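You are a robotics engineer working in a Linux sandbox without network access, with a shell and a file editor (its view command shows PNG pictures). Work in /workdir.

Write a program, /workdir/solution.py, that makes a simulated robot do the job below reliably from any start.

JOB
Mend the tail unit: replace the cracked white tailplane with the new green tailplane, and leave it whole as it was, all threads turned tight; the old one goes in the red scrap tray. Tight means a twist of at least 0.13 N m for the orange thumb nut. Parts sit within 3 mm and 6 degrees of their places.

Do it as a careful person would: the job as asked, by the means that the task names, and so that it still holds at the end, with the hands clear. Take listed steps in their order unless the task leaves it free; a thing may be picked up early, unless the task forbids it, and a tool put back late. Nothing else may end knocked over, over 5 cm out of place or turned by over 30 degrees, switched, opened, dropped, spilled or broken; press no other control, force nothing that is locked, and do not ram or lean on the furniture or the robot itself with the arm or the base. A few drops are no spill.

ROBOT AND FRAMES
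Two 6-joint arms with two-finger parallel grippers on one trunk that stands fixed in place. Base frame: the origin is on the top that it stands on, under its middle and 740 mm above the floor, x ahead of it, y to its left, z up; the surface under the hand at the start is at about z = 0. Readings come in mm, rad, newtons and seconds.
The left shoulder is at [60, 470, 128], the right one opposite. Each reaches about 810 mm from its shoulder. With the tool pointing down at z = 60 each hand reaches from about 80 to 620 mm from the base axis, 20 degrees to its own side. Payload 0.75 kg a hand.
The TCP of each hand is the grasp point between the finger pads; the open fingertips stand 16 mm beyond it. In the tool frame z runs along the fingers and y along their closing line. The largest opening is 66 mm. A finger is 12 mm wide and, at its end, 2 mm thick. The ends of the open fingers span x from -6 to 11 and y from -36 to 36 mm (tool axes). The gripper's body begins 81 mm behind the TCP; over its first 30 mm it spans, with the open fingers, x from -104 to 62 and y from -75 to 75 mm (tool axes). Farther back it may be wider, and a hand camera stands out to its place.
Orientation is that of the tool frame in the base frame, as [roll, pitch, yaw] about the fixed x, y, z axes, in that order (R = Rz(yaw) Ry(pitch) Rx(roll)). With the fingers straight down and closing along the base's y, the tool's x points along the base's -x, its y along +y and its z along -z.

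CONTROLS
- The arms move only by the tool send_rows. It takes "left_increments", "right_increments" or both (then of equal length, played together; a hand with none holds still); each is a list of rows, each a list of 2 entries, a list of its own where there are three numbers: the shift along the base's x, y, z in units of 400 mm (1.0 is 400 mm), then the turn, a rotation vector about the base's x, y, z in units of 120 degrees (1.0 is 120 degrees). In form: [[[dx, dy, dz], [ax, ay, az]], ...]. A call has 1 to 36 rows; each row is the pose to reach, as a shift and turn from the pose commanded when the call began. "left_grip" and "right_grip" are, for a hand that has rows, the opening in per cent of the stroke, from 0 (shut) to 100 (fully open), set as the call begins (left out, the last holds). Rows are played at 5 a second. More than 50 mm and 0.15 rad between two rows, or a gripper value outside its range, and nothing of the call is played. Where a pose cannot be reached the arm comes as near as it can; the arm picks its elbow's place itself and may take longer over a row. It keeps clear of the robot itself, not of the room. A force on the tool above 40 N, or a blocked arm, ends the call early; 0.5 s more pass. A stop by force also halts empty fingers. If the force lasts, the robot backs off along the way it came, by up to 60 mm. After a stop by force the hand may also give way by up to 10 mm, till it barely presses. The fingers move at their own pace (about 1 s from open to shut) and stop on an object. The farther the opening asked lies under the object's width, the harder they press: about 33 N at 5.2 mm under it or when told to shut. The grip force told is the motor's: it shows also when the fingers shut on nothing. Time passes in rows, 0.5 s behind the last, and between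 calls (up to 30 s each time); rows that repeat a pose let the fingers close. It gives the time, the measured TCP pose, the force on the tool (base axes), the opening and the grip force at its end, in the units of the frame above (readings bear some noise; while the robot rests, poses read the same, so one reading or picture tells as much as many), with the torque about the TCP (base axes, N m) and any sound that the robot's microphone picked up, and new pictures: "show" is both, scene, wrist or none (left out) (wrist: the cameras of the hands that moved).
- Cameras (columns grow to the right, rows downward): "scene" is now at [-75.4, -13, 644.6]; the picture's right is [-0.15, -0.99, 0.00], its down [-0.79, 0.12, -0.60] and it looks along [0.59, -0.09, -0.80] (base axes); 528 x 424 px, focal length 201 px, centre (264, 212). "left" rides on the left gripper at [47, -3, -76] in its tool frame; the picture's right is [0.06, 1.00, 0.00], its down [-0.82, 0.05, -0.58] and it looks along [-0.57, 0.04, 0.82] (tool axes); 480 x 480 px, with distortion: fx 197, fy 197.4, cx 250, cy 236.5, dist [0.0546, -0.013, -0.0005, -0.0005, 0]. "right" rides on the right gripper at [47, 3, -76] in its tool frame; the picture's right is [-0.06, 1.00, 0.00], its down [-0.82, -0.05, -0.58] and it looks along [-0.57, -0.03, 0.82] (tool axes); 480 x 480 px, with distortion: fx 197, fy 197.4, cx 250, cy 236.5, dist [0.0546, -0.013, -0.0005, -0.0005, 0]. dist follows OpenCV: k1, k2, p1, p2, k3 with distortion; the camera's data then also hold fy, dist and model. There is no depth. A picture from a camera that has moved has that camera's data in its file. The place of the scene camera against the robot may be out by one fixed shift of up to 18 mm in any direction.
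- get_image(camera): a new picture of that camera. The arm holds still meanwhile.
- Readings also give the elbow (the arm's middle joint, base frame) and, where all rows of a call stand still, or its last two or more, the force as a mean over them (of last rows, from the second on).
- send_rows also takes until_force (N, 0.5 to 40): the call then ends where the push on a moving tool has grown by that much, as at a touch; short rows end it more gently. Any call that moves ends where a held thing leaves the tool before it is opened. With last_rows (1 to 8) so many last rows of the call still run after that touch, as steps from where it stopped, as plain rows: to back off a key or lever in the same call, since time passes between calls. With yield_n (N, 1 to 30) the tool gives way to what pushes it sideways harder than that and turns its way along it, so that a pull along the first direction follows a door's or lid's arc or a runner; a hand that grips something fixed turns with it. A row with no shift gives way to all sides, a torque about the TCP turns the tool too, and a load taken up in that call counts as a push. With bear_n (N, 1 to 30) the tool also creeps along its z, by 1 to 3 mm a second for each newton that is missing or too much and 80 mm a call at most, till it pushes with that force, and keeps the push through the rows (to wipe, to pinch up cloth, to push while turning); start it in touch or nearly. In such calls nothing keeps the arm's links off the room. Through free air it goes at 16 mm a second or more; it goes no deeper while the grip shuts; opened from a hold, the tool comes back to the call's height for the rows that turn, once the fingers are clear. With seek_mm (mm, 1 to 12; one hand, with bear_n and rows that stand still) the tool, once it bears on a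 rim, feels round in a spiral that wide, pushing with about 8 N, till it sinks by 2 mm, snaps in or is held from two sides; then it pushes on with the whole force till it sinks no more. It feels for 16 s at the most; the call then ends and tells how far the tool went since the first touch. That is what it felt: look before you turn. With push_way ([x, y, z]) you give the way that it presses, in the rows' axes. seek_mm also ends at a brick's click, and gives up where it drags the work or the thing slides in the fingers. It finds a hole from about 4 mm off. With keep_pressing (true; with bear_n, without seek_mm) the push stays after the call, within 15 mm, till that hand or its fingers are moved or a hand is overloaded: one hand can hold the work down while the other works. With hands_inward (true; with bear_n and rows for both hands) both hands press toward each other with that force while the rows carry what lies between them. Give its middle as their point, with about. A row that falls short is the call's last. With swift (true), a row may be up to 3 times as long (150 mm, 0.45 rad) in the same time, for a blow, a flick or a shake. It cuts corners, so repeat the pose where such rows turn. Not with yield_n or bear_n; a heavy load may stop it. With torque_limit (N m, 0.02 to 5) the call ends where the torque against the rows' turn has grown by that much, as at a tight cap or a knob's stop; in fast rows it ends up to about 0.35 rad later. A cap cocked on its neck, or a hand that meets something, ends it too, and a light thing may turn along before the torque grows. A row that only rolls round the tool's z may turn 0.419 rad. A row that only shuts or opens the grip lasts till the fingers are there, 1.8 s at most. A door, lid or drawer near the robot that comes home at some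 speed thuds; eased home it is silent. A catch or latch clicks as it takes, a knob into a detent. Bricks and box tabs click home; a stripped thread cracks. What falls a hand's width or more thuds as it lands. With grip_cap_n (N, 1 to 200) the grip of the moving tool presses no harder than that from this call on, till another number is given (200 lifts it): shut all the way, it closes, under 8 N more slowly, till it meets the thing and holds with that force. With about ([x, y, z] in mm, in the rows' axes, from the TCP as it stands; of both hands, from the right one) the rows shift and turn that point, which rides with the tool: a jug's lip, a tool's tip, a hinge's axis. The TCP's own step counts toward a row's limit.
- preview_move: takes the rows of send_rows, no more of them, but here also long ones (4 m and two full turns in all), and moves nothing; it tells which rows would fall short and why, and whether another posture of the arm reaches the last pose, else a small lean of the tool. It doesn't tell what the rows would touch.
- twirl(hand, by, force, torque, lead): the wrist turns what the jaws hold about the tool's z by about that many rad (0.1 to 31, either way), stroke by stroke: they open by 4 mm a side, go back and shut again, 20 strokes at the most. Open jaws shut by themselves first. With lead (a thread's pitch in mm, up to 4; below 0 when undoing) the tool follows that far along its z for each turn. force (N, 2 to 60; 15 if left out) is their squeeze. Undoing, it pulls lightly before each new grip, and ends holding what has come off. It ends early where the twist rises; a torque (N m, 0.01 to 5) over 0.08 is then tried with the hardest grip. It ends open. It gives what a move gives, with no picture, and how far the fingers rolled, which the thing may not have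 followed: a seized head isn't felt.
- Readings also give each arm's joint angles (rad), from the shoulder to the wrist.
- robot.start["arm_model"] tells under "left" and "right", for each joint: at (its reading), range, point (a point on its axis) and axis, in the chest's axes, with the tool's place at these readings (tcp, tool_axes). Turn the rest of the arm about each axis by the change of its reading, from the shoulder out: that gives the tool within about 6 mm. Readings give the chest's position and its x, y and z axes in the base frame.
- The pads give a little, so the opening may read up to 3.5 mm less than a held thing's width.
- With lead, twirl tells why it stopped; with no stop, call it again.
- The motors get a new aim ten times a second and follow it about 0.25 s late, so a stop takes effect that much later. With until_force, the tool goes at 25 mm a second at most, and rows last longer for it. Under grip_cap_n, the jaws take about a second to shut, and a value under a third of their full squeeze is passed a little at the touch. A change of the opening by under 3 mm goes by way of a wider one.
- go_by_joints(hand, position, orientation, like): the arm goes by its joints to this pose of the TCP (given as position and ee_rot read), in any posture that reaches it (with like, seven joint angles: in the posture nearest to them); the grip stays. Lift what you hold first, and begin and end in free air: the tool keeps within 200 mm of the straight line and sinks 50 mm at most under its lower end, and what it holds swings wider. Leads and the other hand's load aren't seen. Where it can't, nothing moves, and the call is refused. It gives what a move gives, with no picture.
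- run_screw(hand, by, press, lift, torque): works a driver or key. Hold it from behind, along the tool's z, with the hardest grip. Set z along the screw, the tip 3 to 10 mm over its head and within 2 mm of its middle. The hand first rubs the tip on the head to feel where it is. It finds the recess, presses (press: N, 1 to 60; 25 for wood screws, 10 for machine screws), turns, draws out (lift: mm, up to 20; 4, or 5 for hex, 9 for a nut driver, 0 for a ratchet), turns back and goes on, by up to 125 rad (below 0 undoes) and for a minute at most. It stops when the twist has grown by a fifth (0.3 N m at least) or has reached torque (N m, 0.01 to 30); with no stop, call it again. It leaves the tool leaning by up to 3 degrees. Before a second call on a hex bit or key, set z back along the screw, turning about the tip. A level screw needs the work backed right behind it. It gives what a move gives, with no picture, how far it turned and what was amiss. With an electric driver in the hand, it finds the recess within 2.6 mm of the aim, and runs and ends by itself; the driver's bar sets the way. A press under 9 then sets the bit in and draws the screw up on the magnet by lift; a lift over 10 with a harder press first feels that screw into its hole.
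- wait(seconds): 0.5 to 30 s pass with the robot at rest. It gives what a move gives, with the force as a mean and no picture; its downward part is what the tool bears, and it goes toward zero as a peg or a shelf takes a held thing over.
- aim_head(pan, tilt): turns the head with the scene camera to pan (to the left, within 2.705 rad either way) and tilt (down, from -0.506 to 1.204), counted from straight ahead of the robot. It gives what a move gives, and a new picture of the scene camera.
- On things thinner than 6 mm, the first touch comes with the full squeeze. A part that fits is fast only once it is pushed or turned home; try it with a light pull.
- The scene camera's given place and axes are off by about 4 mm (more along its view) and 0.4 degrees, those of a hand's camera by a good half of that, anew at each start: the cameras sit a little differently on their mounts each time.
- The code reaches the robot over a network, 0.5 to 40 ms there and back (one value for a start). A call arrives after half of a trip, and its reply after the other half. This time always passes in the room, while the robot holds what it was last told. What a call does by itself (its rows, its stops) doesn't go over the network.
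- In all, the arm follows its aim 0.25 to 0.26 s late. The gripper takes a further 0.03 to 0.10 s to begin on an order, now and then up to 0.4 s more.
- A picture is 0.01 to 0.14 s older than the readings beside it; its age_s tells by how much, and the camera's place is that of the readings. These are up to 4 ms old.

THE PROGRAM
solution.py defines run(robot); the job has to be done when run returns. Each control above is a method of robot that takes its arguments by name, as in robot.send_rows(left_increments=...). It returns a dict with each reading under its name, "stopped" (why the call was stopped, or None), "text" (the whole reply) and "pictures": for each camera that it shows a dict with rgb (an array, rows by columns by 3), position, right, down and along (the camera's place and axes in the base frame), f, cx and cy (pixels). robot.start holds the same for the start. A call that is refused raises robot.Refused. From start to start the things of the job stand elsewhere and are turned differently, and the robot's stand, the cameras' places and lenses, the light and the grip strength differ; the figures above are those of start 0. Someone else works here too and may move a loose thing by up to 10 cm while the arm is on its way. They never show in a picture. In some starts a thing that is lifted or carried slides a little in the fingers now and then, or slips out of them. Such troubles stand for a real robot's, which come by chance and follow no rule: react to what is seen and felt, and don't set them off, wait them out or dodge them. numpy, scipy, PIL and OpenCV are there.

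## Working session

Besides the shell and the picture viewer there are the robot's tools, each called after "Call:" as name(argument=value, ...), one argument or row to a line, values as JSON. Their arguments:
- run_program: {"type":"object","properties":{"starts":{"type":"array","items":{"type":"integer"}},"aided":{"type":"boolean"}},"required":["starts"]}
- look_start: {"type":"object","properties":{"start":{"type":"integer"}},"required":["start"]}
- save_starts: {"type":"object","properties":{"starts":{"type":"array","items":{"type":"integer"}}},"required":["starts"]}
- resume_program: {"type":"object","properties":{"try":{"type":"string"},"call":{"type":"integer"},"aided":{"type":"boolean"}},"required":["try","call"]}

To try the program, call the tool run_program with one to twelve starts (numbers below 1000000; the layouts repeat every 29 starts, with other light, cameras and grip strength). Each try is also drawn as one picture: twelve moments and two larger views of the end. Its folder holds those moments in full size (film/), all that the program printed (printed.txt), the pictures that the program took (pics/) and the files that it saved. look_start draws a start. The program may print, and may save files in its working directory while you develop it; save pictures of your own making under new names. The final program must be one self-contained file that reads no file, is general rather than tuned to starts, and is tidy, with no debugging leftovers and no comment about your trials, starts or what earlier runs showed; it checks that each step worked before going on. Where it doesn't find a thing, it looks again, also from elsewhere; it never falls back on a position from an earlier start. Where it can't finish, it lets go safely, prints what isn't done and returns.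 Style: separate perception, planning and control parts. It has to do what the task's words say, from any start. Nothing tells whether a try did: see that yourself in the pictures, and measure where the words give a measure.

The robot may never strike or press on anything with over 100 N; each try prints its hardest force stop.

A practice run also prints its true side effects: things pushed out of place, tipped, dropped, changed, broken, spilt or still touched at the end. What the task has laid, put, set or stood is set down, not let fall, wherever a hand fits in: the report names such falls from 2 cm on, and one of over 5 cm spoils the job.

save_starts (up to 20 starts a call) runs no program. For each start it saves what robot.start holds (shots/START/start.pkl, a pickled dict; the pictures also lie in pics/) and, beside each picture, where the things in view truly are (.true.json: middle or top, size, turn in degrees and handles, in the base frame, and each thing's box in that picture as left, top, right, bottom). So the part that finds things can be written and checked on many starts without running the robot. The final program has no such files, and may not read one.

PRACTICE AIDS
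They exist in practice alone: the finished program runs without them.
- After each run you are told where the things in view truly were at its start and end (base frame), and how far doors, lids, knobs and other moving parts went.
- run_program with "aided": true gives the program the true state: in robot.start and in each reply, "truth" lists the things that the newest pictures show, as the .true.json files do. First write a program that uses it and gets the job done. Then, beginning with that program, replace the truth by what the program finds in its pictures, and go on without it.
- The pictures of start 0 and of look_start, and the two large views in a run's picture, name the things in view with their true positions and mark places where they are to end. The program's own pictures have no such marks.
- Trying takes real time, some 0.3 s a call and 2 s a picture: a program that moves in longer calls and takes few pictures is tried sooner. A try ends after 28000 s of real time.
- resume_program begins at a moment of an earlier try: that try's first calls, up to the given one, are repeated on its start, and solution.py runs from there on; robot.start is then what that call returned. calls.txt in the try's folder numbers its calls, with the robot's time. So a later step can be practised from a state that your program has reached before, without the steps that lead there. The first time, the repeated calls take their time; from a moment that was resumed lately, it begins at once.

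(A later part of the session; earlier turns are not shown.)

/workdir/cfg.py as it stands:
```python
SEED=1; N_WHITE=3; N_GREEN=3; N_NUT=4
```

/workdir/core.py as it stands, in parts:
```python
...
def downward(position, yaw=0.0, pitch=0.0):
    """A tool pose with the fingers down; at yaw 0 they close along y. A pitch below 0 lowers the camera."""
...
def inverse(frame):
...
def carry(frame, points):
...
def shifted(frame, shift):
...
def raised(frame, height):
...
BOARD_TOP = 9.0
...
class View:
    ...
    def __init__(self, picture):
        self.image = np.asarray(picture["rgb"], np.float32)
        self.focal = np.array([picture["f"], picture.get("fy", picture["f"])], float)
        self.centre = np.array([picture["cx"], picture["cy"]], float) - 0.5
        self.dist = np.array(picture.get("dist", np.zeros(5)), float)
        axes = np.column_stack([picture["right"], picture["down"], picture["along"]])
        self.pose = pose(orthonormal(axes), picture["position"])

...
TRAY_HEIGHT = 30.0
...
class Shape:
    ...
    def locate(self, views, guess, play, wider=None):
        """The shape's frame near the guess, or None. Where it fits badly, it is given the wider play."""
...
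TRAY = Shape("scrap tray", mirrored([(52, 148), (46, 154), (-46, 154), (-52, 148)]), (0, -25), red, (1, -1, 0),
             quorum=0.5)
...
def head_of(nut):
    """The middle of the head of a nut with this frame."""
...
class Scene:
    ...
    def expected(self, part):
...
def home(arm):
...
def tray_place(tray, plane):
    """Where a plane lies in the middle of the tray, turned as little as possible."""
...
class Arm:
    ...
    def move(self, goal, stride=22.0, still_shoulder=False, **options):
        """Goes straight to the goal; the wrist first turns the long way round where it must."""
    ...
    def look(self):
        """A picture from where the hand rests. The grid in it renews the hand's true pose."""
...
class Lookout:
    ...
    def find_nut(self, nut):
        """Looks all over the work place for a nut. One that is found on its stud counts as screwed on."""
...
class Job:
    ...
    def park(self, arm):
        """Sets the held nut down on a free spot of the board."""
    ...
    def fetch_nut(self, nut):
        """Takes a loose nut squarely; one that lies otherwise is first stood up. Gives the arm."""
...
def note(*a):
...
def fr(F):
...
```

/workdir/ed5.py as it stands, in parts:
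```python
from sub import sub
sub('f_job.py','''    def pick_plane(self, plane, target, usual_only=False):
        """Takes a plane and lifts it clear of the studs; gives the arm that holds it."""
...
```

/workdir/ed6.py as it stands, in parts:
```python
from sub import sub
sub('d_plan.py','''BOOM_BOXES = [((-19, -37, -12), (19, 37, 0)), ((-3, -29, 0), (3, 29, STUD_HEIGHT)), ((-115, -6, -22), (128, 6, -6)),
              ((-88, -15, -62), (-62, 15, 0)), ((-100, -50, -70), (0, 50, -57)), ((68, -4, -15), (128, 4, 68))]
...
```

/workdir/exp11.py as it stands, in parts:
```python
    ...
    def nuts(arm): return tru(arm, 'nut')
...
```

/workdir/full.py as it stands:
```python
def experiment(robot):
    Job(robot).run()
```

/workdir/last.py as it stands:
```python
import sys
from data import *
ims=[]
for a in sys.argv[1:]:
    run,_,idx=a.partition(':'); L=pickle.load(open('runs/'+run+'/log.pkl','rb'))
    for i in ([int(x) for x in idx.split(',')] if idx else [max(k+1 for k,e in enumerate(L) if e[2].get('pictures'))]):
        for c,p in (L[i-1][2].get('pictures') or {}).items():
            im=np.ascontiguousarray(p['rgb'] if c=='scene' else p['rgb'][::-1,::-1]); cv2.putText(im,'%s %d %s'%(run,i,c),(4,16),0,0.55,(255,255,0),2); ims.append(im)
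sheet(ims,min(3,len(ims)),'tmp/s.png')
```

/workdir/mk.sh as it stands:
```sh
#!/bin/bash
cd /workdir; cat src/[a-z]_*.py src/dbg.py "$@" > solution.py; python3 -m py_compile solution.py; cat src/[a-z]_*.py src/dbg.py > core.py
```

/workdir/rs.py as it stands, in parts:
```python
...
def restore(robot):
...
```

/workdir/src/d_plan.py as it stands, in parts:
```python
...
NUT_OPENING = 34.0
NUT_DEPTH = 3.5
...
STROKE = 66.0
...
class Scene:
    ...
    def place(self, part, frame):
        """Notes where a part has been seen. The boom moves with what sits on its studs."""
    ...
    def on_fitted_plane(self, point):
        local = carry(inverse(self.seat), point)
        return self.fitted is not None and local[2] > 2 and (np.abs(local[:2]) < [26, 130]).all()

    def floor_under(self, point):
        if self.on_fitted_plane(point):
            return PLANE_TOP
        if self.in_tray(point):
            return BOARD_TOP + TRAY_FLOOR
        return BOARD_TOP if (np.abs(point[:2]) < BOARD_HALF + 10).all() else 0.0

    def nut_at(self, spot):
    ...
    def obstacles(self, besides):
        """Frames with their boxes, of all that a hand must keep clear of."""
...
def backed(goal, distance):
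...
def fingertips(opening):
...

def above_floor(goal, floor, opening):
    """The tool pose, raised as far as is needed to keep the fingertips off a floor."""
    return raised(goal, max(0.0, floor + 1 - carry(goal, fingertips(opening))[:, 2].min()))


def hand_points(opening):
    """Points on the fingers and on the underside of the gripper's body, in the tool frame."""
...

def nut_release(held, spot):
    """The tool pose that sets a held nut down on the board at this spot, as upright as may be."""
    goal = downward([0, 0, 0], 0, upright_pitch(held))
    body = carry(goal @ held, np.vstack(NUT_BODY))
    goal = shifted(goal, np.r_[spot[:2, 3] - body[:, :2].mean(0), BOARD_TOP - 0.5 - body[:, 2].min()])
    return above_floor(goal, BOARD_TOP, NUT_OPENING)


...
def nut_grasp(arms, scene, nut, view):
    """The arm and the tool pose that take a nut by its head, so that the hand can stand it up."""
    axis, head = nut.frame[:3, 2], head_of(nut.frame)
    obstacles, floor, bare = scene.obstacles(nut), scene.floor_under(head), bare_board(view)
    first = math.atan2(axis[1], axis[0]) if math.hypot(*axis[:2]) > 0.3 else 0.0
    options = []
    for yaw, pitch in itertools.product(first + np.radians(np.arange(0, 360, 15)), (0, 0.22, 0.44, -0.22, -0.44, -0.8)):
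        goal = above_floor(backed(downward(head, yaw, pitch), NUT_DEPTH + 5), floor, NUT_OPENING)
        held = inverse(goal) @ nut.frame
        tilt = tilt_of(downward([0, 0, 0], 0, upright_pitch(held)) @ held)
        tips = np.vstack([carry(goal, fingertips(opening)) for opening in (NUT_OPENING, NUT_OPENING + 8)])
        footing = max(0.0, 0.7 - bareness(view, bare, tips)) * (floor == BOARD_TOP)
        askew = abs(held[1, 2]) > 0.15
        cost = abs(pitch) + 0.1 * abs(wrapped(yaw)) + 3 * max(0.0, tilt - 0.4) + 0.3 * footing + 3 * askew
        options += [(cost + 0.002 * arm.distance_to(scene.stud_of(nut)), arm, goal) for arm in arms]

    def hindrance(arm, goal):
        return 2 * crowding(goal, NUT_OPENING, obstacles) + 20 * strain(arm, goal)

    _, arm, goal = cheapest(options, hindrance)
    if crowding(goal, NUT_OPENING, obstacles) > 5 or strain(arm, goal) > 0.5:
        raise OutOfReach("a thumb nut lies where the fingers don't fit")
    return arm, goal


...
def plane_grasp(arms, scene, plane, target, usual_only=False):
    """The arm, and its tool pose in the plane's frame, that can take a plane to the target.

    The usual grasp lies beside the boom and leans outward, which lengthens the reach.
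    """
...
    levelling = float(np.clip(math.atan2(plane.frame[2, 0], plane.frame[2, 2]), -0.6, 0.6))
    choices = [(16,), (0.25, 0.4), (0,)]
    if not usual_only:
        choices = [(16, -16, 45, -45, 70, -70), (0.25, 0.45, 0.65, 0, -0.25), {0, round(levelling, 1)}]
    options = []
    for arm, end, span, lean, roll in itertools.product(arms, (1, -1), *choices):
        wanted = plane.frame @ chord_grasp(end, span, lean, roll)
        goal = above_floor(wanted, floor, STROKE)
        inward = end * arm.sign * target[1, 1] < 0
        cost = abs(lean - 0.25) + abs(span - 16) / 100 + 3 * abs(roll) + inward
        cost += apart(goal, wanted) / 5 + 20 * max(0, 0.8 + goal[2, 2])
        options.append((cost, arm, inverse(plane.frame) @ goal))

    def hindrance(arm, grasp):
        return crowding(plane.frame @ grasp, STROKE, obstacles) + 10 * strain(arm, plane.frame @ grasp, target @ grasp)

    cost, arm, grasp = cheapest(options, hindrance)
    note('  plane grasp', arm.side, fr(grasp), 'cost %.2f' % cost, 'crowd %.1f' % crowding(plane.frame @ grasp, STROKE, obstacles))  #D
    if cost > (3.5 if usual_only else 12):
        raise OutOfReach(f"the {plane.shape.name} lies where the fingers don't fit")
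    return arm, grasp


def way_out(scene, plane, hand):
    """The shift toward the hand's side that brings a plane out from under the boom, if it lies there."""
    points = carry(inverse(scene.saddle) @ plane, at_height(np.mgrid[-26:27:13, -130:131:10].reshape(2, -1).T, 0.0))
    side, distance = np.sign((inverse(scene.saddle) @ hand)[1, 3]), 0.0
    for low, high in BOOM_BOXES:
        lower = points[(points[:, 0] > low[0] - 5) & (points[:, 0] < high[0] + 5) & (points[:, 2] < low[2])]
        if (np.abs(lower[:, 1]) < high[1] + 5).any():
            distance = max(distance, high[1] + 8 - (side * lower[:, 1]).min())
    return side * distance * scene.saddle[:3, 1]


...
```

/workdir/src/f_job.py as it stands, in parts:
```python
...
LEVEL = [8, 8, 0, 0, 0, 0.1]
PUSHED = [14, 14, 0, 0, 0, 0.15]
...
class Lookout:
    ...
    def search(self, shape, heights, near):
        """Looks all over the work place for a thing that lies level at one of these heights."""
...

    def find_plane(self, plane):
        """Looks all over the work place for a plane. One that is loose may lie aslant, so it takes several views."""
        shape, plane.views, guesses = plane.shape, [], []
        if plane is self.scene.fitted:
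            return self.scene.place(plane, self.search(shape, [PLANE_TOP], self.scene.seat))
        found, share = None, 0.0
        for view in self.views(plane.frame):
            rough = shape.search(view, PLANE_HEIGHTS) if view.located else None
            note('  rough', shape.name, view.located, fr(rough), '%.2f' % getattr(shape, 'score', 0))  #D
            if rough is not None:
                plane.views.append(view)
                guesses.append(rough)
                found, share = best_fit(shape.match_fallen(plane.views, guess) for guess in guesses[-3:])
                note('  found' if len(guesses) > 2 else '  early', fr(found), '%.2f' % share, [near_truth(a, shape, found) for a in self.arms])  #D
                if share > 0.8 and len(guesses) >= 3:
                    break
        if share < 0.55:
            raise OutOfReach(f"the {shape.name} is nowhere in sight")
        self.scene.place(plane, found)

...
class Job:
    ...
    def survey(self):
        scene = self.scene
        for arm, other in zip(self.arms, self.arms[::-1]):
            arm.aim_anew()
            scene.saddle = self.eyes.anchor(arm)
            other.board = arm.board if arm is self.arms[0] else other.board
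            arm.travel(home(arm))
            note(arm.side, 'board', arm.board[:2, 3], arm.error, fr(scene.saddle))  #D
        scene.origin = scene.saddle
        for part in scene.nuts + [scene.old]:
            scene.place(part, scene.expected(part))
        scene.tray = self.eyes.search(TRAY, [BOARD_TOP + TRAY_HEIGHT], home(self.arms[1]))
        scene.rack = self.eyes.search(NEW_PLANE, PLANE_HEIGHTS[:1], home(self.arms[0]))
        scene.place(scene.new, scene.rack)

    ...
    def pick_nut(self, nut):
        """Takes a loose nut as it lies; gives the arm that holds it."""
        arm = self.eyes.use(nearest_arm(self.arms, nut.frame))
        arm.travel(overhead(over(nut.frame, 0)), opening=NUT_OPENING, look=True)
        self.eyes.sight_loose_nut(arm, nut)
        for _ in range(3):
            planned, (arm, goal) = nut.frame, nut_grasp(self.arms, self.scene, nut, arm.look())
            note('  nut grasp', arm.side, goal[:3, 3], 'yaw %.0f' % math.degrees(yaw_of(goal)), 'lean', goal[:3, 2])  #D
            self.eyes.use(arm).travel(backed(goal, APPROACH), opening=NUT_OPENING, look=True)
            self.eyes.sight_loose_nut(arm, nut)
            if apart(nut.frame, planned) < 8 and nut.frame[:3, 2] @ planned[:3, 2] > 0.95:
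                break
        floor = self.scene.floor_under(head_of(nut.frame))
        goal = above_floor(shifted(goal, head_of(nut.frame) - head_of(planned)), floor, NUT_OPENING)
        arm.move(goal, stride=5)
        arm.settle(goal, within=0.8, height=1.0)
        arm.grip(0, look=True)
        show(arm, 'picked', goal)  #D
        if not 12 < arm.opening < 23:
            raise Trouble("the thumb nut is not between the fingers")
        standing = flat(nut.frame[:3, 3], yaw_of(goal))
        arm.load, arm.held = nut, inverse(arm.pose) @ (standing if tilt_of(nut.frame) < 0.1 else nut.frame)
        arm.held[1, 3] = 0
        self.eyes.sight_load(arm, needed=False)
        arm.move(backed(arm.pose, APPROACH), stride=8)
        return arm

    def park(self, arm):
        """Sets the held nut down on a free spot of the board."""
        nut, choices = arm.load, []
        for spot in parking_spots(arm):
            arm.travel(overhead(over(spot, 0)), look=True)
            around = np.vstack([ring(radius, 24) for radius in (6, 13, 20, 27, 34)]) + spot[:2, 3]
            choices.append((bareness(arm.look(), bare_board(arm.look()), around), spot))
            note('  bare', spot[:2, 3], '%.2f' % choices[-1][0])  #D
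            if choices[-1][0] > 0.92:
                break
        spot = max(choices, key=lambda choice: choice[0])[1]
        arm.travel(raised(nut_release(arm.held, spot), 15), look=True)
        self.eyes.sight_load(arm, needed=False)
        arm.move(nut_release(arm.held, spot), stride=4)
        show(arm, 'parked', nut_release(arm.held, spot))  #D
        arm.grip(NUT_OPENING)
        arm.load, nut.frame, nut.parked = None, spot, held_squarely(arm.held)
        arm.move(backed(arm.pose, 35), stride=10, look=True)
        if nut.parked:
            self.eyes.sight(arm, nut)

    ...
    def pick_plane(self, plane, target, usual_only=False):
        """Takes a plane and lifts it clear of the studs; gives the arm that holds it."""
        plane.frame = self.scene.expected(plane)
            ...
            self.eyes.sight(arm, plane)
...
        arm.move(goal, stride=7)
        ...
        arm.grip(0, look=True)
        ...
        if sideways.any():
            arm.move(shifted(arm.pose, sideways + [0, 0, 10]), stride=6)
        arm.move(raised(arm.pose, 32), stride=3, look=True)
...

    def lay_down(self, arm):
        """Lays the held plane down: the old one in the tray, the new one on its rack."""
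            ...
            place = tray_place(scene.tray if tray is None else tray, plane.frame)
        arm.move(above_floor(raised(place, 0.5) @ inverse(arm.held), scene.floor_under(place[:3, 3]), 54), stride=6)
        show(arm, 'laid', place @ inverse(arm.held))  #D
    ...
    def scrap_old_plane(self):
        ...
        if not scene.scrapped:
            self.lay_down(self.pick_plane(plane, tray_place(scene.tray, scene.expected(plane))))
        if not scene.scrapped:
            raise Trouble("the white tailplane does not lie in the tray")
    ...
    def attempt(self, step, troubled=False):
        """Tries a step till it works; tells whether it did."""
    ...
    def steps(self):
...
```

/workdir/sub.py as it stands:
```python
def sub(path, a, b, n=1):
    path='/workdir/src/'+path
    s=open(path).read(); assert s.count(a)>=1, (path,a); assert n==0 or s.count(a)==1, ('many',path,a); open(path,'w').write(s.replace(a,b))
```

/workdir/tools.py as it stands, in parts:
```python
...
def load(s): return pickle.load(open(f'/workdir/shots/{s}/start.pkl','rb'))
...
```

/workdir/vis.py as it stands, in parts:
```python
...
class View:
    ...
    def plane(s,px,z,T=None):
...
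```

```bash
cd /workdir && cat > ed7.py <<'EOF'
from sub import sub
sub('d_plan.py','local[2] > 2 and','local[2] > -15 and')
sub('d_plan.py','''BOARD_HALF + 10).all() else 0.0
''','''BOARD_HALF + 4).all() else 0.0

    def above_floor(self, goal, opening):
        """The tool pose, raised as far as is needed to keep the fingertips off what is under them."""
        tips = carry(goal, fingertips(opening))
        return raised(goal, max(0.0, *(self.floor_under(tip) + 1 - tip[2] for tip in tips)))
''')
sub('d_plan.py','''def above_floor(goal, floor, opening):
    """The tool pose, raised as far as is needed to keep the fingertips off a floor."""
    return raised(goal, max(0.0, floor + 1 - carry(goal, fingertips(opening))[:, 2].min()))


''','')
sub('d_plan.py','def nut_release(held, spot):','def nut_release(scene, held, spot):')
sub('d_plan.py','return above_floor(goal, BOARD_TOP, NUT_OPENING)','return scene.above_floor(goal, NUT_OPENING)')
sub('d_plan.py','goal = above_floor(backed(downward(head, yaw, pitch), NUT_DEPTH + 5), floor, NUT_OPENING)','goal = scene.above_floor(backed(downward(head, yaw, pitch), NUT_DEPTH + 5), NUT_OPENING)')
sub('d_plan.py','''    obstacles, floor = scene.obstacles(plane), scene.floor_under(plane.frame[:3, 3])
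''','''    obstacles = scene.obstacles(plane)
''')
sub('d_plan.py','goal = above_floor(wanted, floor, STROKE)','goal = scene.above_floor(wanted, STROKE)')
sub('f_job.py','''        floor = self.scene.floor_under(head_of(nut.frame))
        goal = above_floor(shifted(goal, head_of(nut.frame) - head_of(planned)), floor, NUT_OPENING)
''','''        goal = self.scene.above_floor(shifted(goal, head_of(nut.frame) - head_of(planned)), NUT_OPENING)
''')
sub('f_job.py','nut_release(arm.held, spot)','nut_release(self.scene, arm.held, spot)',0)
sub('f_job.py','goal = above_floor(plane.frame @ grasp, self.scene.floor_under(plane.frame[:3, 3]), STROKE)','goal = self.scene.above_floor(plane.frame @ grasp, STROKE)')
sub('f_job.py','arm.move(above_floor(raised(place, 0.5) @ inverse(arm.held), scene.floor_under(place[:3, 3]), 54), stride=6)','arm.move(scene.above_floor(raised(place, 0.5) @ inverse(arm.held), 54), stride=6)')
EOF
python3 ed7.py && ./mk.sh full.py && grep -n "above_floor\|floor_under" src/*.py | cut -c1-150; python3 - <<'EOF'
import pickle,numpy as np
for r in ('032_start38','032_start42','032_start32'):
    S=pickle.load(open('/workdir/runs/'+r+'/snaps.pkl','rb')); print(r,[(i-len(S),s[0]) for i,s in enumerate(S)][-12:])
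EOF
f(){ awk -v a=$2 -v b=$3 '{n=substr($1,2)+0} n>=a&&n<=b' runs/$1/notes.txt | sed 's/  */ /g;s/np.float32//g;s/\.0,/,/g' | cut -c1-170; }; f 032_start32 111 113; f 032_start44 104 129 | grep -v rough | tail -7
```

```text
src/d_plan.py:99:    def floor_under(self, point):
src/d_plan.py:106:    def above_floor(self, goal, opening):
src/d_plan.py:109:        return raised(goal, max(0.0, *(self.floor_under(tip) + 1 - tip[2] for tip in tips)))
src/d_plan.py:115:        return spot.as_nut(self.floor_under(spot.at_height(BOARD_TOP + 7)), 0.055)
src/d_plan.py:231:    return scene.above_floor(goal, NUT_OPENING)
src/d_plan.py:242:    obstacles, floor, bare = scene.obstacles(nut), scene.floor_under(head), bare_board(view)
src/d_plan.py:246:        goal = scene.above_floor(backed(downward(head, yaw, pitch), NUT_DEPTH + 5), NUT_OPENING)
src/d_plan.py:283:        goal = scene.above_floor(wanted, STROKE)
src/f_job.py:300:        goal = self.scene.above_floor(shifted(goal, head_of(nut.frame) - head_of(planned)), NUT_OPENING)
src/f_job.py:354:        goal = self.scene.above_floor(plane.frame @ grasp, STROKE)
src/f_job.py:384:        arm.move(scene.above_floor(raised(place, 0.5) @ inverse(arm.held), 54), stride=6)
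032_start38 [(-12, 310), (-11, 320), (-10, 329), (-9, 334), (-8, 350), (-7, 364), (-6, 382), (-5, 403), (-4, 416), (-3, 430), (-2, 444), (-1, 444)]
032_start42 [(-12, 548), (-11, 603), (-10, 614), (-9, 619), (-8, 628), (-7, 633), (-6, 638), (-5, 643), (-4, 648), (-3, 653), (-2, 658), (-1, 658)]
032_start32 [(-12, 45), (-11, 92), (-10, 99), (-9, 104), (-8, 112), (-7, 119), (-6, 126), (-5, 133), (-4, 140), (-3, 147), (-2, 154), (-1, 154)]
[111] rough white tailplane True [ 40. -65. 16.] [ 0. 0. -35.] 0.71
[111] early [ 23.18 -74.74 43.11] [-83.63 -10.06 118.29] 0.75 [([24, -65, 69.0], -117, 110), ([24, -65, 69.0], -117, 110)]
[112] rough white tailplane True [142.5 -50. 86. ] [ -0. -0. -180.] 0.62
[112] early [ 20.76 -65. 70.05] [-88.11 0.38 117.85] 0.97 [([24, -65, 69.0], -117, 110), ([24, -65, 69.0], -117, 110)]
[113] rough white tailplane True [ 32.5 -85. 36. ] [ 0. 0. 145.] 0.88
[113] found [ 20.77 -64.97 70.03] [-88.09 0.36 117.86] 0.97 [([24, -65, 69.0], -117, 110), ([24, -65, 69.0], -117, 110)]
[113] plane grasp right [ 0. 45. 0.] [-105.86 105.86 35.67] cost 17.65 crowd 9.0
[113] TROUBLE the white tailplane lies where the fingers don't fit 
[116] plane grasp right [ 0. -16. 0.] [-119.66 119.66 15.04] cost 0.00 crowd 0.0
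[118] see white r [-19.31 -3.34 86.39] [-0. 0. 0.3] d [-0.1 -0.6 0.4] share 0.96 ([-19, -3, 83.0], -90, 0)
[123] picked r at [-18.97 -18.61 87.3 ] tilt [-0.2 14.01] yaw 90.3 miss [-0.25 -0.73 -0.91] [ 0.16 -0.13 0. ] F [-0.4, -0.4, 0.7] Mz -0.02 w 51.1 None t 253.3
[123] load white r [-18.85 -3.39 86.2 ] [-0. 0.3 0.4] d [0.3 0.1 0. ] share 0.93 ([-19, -3, 83.0], -90, 0)
[123] way out [ 0. -0. -0.]
[124] load white r [-19.45 -3.33 115.91] [-0.4 0.5 0.6] d [-0. 0.2 -0. ] share 0.88 ([-19, -3, 112.0], -89, 0)
[129] DROP white tailplane [ -4.14 -40.49 170. ]
```

```bash
cd /workdir && python3 - <<'EOF'
import pickle
L=pickle.load(open('runs/032_start44/log.pkl','rb'))
for i in range(124,152):
    t=[(x['name'][-9:],[round(v) for v in x['centre']],x['yaw'],x['tilt']) for x in L[i-1][2].get('truth') or [] if 'boom' in x['name'] or 'white' in x['name']]
    if t and L[i-1][2].get('pictures'): print(i,t)
EOF
python3 last.py 032_start44:137,140,143
```

```text
124 [('tailplane', [271, -3, 112], -89.0, 0), ('tail boom', [277, -3, 78], -90.0, 0)]
135 [('tailplane', [292, -78, 48], -111.0, 163), ('tail boom', [277, -3, 78], -90.0, 0)]
136 [('tailplane', [292, -78, 48], -111.0, 163), ('tail boom', [277, -3, 78], -90.0, 0)]
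137 [('tailplane', [292, -78, 48], -111.0, 163), ('tail boom', [277, -3, 78], -90.0, 0)]
138 [('tailplane', [292, -78, 48], -111.0, 163), ('tail boom', [277, -3, 78], -90.0, 0)]
140 [('tailplane', [292, -78, 48], -111.0, 163), ('tail boom', [277, -3, 78], -90.0, 0)]
143 [('tailplane', [292, -78, 48], -111.0, 163), ('tail boom', [277, -3, 78], -90.0, 0)]
145 [('tailplane', [289, -95, 77], -110.0, 176), ('tail boom', [277, -1, 81], -90.0, 3)]
147 [('tailplane', [363, -231, 179], -90.0, 157), ('tail boom', [282, -42, 78], -87.0, 0)]
148 [('tailplane', [366, -230, 66], -89.0, 180), ('tail boom', [282, -42, 78], -87.0, 0)]
151 [('tailplane', [367, -229, 17], -88.0, 180), ('tail boom', [282, -42, 78], -87.0, 0)]
```

View /workdir/tmp/s.png

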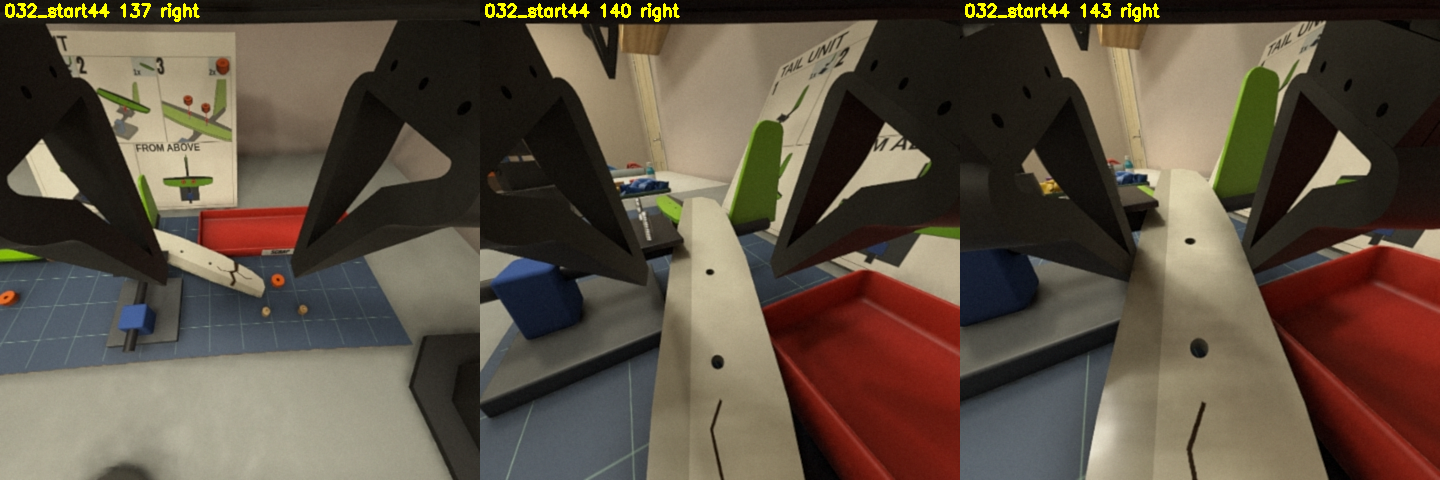

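```bash
cd /workdir && python3 - <<'EOF'
from sub import sub
sub('d_plan.py','high[1] + 8 - (side','high[1] + 30 - (side')
sub('f_job.py','sideways + [0, 0, 10]','sideways + [0, 0, 5]')
EOF
python3 res.py 032_start38 -9 | tail -c 30; cat > cont3.py <<'EOF'
def experiment(robot):
    job = restore(robot)
    job.attempt(lambda: None, troubled=True)
    name, step = job.steps()[job.done]
    print(name, job.attempt(step))
EOF
./mk.sh rs.py cont3.py
```

```text
, (444, 6)] -> use 334 of 445
```

Call:
resume_program(
  try="032_start38",
  call=334,
  aided=true,
)

```text
start 38: the program ran to its end; ended at 846 s after 51 calls; force stops 0; side effects: none; picture: runs/033_start38/film.png
truly, at the start (base frame, mm): new green tailplane middle [295.0, 250.0, 33.0], turned -90.0 degrees; orange thumb nut middle [220.0, 26.0, 93.0], turned -90.0 degrees; orange thumb nut middle [220.0, -26.0, 93.0], turned -90.0 degrees; cracked white tailplane middle [220.0, 0.0, 82.0], turned -90.0 degrees; tail scrap top [315.0, -235.0, 13.0], turned -90.0 degrees; red scrap tray middle [315.0, -235.0, 24.0], turned -90.0 degrees; tail leaflet middle [510.0, 32.0, 133.0], turned -91.0 degrees; tail boom middle [226.0, 0.0, 78.0], turned -90.0 degrees; tail repair board middle [240.0, 0.0, 15.0], turned -90.0 degrees
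truly, at the end (base frame, mm): new green tailplane middle [221.0, 2.0, 83.0], turned 90.0 degrees; orange thumb nut middle [205.0, 220.0, 16.0], turned -32.0 degrees; orange thumb nut middle [206.0, -221.0, 16.0], turned 160.0 degrees; cracked white tailplane middle [315.0, -235.0, 17.0], turned -89.0 degrees; tail scrap top [315.0, -235.0, 13.0], turned -90.0 degrees; tail boom middle [228.0, 2.0, 78.0], turned -90.0 degrees; tail repair board middle [240.0, 0.0, 15.0], turned -90.0 degrees; red scrap tray middle [315.0, -235.0, 24.0], turned -90.0 degrees; tail leaflet middle [510.0, 32.0, 133.0], turned -91.0 degrees
fitting the green tailplane True
```

```bash
cd /workdir && python3 res.py 032_start42 -9 | tail -c 30; cat > cont4.py <<'EOF'
def experiment(robot):
    job = restore(robot)
    job.scene.nuts[1].lost = True
    job.attempt(lambda: None, troubled=True)
    def back():
        nut = job.scene.nuts[1]
        if nut.lost: job.eyes.find_nut(nut)
        job.park(job.fetch_nut(nut))
    print(job.attempt(back))
EOF
./mk.sh rs.py cont4.py
```

```text
, (658, 7)] -> use 619 of 659
```

Call:
resume_program(
  try="032_start42",
  call=619,
  aided=true,
)

```text
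start 42: the program ran to its end; ended at 1349 s after 32 calls; force stops 0; side effects: none; picture: runs/034_start42/film.png
truly, at the start (base frame, mm): new green tailplane middle [345.0, 300.0, 33.0], turned -90.0 degrees; orange thumb nut middle [270.0, 76.0, 93.0], turned -90.0 degrees; orange thumb nut middle [270.0, 24.0, 93.0], turned -90.0 degrees; cracked white tailplane middle [270.0, 50.0, 82.0], turned -90.0 degrees; tail scrap top [365.0, -185.0, 13.0], turned -90.0 degrees; red scrap tray middle [365.0, -185.0, 24.0], turned -90.0 degrees; tail boom middle [276.0, 50.0, 78.0], turned -90.0 degrees; tail repair board middle [290.0, 50.0, 15.0], turned -90.0 degrees; tail leaflet middle [553.0, 39.0, 133.0], turned -87.0 degrees
truly, at the end (base frame, mm): new green tailplane middle [271.0, 54.0, 83.0], turned -88.0 degrees; orange thumb nut middle [256.0, 340.0, 16.0], turned -162.0 degrees; orange thumb nut middle [256.0, 270.0, 16.0], turned -68.0 degrees; cracked white tailplane middle [364.0, -186.0, 17.0], turned -90.0 degrees; tail scrap top [365.0, -185.0, 13.0], turned -90.0 degrees; red scrap tray middle [365.0, -185.0, 24.0], turned -90.0 degrees; tail boom middle [277.0, 54.0, 78.0], turned -88.0 degrees; tail repair board middle [290.0, 50.0, 15.0], turned -90.0 degrees; tail leaflet middle [553.0, 39.0, 133.0], turned -87.0 degrees; blue cloth middle [334.0, 766.0, 22.0], its own corners [[234.0, 796.0, 5.0], [270.0, 679.0, 5.0], [424.0, 691.0, 41.0], [359.0, 856.0, 5.0]], 32% lying open; yellow cloth middle [142.0, 760.0, 18.0], its own corners [[66.0, 870.0, 5.0], [56.0, 691.0, 5.0], [220.0, 676.0, 20.0], [215.0, 846.0, 5.0]], 38% lying open
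True
```

```bash
cd /workdir && sed 's/  */ /g;s/np.float32//g;s/\.0,/,/g' runs/034_start42/notes.txt | cut -c1-150 | tail -22
```

```text
[1] left mount False
[1] right mount False
[9] hunt [-36.65 215.65 30.33] None None
[9] hunt [-12.64 40.14 121.29] [ 2.91 32.3 96.5 ] [-15.69 89. 15.69] 0.046896238
[10] spot [ -5.89 33.39 100.5 ] [-54.26 19.75 131. ] [(0.044)] ([-4, 31, 93.0], -24, 0)
[10] nut grasp left [ -3.18 31.11 105.46] yaw 140 lean [ 0. 0. -1.]
[13] spot [ -3.26 31.04 100. ] [0. 0. 0.] [(0.023)] ([-4, 31, 93.0], -24, 0)
[13] nut grasp left [ -3.56 31.11 103.5 ] yaw -0 lean [ 0. 0. -1.]
[17] spot [ -6.15 33.35 100.5 ] [-54.26 19.75 131. ] [(0.026)] ([-4, 31, 93.0], -24, 0)
[17] nut grasp left [ -3.44 31.08 105.46] yaw 140 lean [ 0. 0. -1.]
[21] spot [ -3.31 31.05 100. ] [0. 0. 0.] [(0.021)] ([-4, 31, 93.0], -24, 0)
[23] picked l at [ -3.43 31.45 102.78] tilt [ 0.3 -0.03] yaw 140.1 miss [-0.13 -0.37 0.72] [ 0.03 0.3 -0.1 ] F [0.3, -1.4, 8.8] Mz 0.0 w 18.8 None t 1
[23] load nut l [-3.51 31.59 99.42] [ -0. -0. 139.9] d [-0.3 0.4 -0.4] share 0.94 ([-3, 32, 93.0], -24, 0)
[27] bare [-35. 220.] 0.39
[28] bare [-35. 290.] 1.00
[30] load nut l [-33.12 288.94 38.37] [ 0.3 -0. -0.5] d [ 0.6 0. -0.5] share 1.00 ([-33, 289, 32.0], -163, 0)
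[31] parked l at [-34.49 289.93 26.31] tilt [-0.12 0.08] yaw -0.2 miss [-1.38 0.14 -0.15] [-0.08 0.13 0.21] F [0.4, -0.9, 2.5] Mz 0.0 w 18.6 None t 13
[33] see nut l [-34.07 289.88 23. ] [ 0. -0. 0.] d [ 0.9 -0.1 0. ] share 1.00 ([-34, 290, 16.0], -162, 0)
```

```bash
cd /workdir && grep -h "see tray" runs/02[3-7]*/notes.txt runs/030*/notes.txt | sed 's/  */ /g' | awk '{u=($0~/UNLOC/)?"U":"L"; n=($0~/None share/)?"none":"ok"; match($0,/share [0-9.]*/); print u,n,substr($0,RSTART+6,3)}' | sort | uniq -c | tr '\n' ';'; echo; grep -h "see tray" runs/030*/notes.txt | sed 's/  */ /g' | cut -c1-140; n=$(grep -h "see tray" runs/030_start48/notes.txt | cut -d']' -f1 | tr -d '['); python3 last.py 030_start48:$((n-1)),$n,$((n+3))
```

```text
     29 L ok 0.8;
[114] see tray r [ 74.54 -233.99 38.83] [ -0. 0. -180.] d [-0.3 0.7 -0.2] share 0.85 alt 0.80 0.80 ([75.0, -235.0, 24.0], -90.0, 0)
[117] see tray r [ 74.57 -234.38 38.76] [ -0. 0. -179.9] d [-0.2 0.3 -0.2] share 0.85 alt 0.85 0.85 ([75.0, -235.0, 24.0], -90.0, 0)
[114] see tray r [ 74.59 -233.76 38.86] [ -0. 0. -179.9] d [-0.2 0.9 -0.1] share 0.84 alt 0.84 0.84 ([75.0, -235.0, 24.0], -90.0, 0)
[123] see tray r [ 74.53 -235.23 38.99] [ -0. 0. -179.9] d [-0.6 -0.7 -0. ] share 0.87 alt 0.78 0.78 ([75.0, -235.0, 24.0], -90.0, 0)
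[110] see tray r [ 74.53 -233.6 38.72] [ -0. 0. -180.] d [-0.5 1. -0.3] share 0.86 alt 0.79 0.79 ([75.0, -235.0, 24.0], -90.0, 0)
[120] see tray r [ 74.63 -235.41 39. ] [ -0. -0. -179.9] d [-0.3 -0.8 0. ] share 0.84 alt 0.84 0.84 ([75.0, -235.0, 24.0], -90.0, 0)
[103] see tray r [ 74.7 -234.88 39.01] [ -0. -0. -179.9] d [-0.2 -0. 0. ] share 0.85 alt 0.83 0.83 ([75.0, -235.0, 24.0], -90.0, 0)
[101] see tray r [ 74.52 -235.14 38.81] [ -0. 0. -179.9] d [-0.4 -0.2 -0.2] share 0.86 alt 0.83 0.83 ([75.0, -235.0, 24.0], -90.0, 0)
```

View /workdir/tmp/s.png

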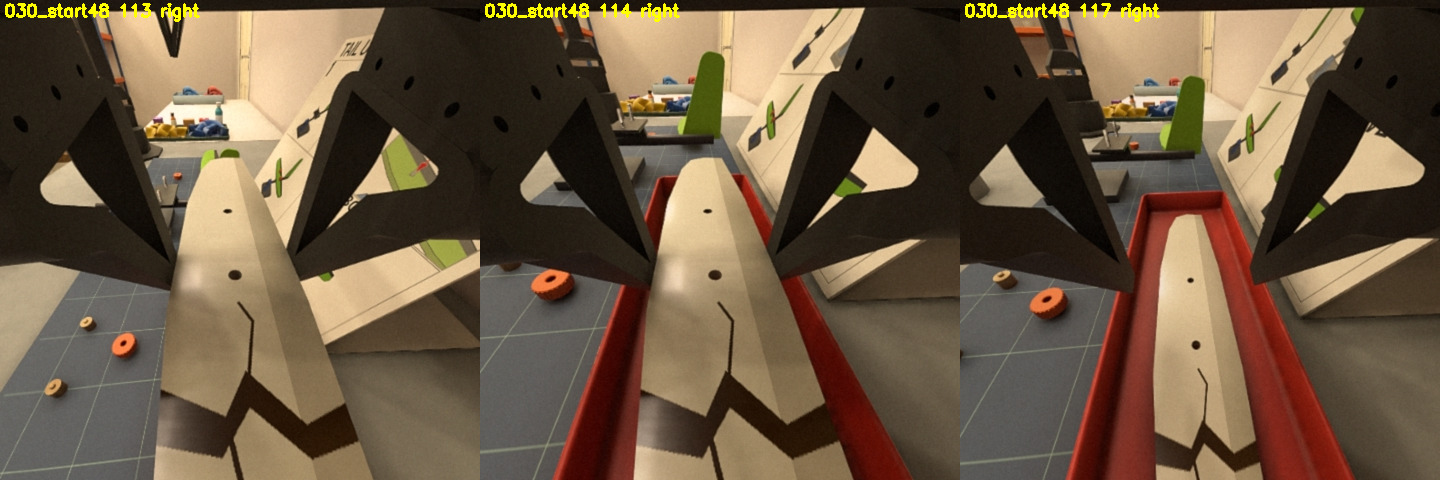

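```bash
cd /workdir && python3 - <<'EOF'
from sub import sub
sub('f_job.py','''    def find_plane(self, plane):''','''    def find_tray(self, arm):
        """Renews the tray's frame; if it isn't where it was, looks all over the work place."""
        found = None if self.scene.tray is None else TRAY.locate([arm.look()], self.scene.tray, LEVEL, PUSHED)
        note('  tray', fr(found), getattr(TRAY, 'share', 0))  #D
        self.scene.tray = self.search(TRAY, [BOARD_TOP + TRAY_HEIGHT], home(arm)) if found is None else found

    def find_plane(self, plane):''')
sub('f_job.py','''        scene.tray = self.eyes.search(TRAY, [BOARD_TOP + TRAY_HEIGHT], home(self.arms[1]))
''','''        self.eyes.find_tray(self.arms[1])
''')
sub('f_job.py','''            self.lay_down(self.pick_plane(plane, tray_place(scene.tray, scene.expected(plane))))
''','''            arm = self.pick_plane(plane, tray_place(scene.tray, scene.expected(plane)))
            self.lay_down(arm)
            self.eyes.find_tray(arm)
''')
EOF
echo "SEED=5; WANT=dict(rnutA=0.3,lnutA=0.3,white=0.5,green=0.5,rnutB=0.5,lnutB=0.5)" > cfg.py; ./mk.sh cfg.py inj.py
```

```text
(no output)
```

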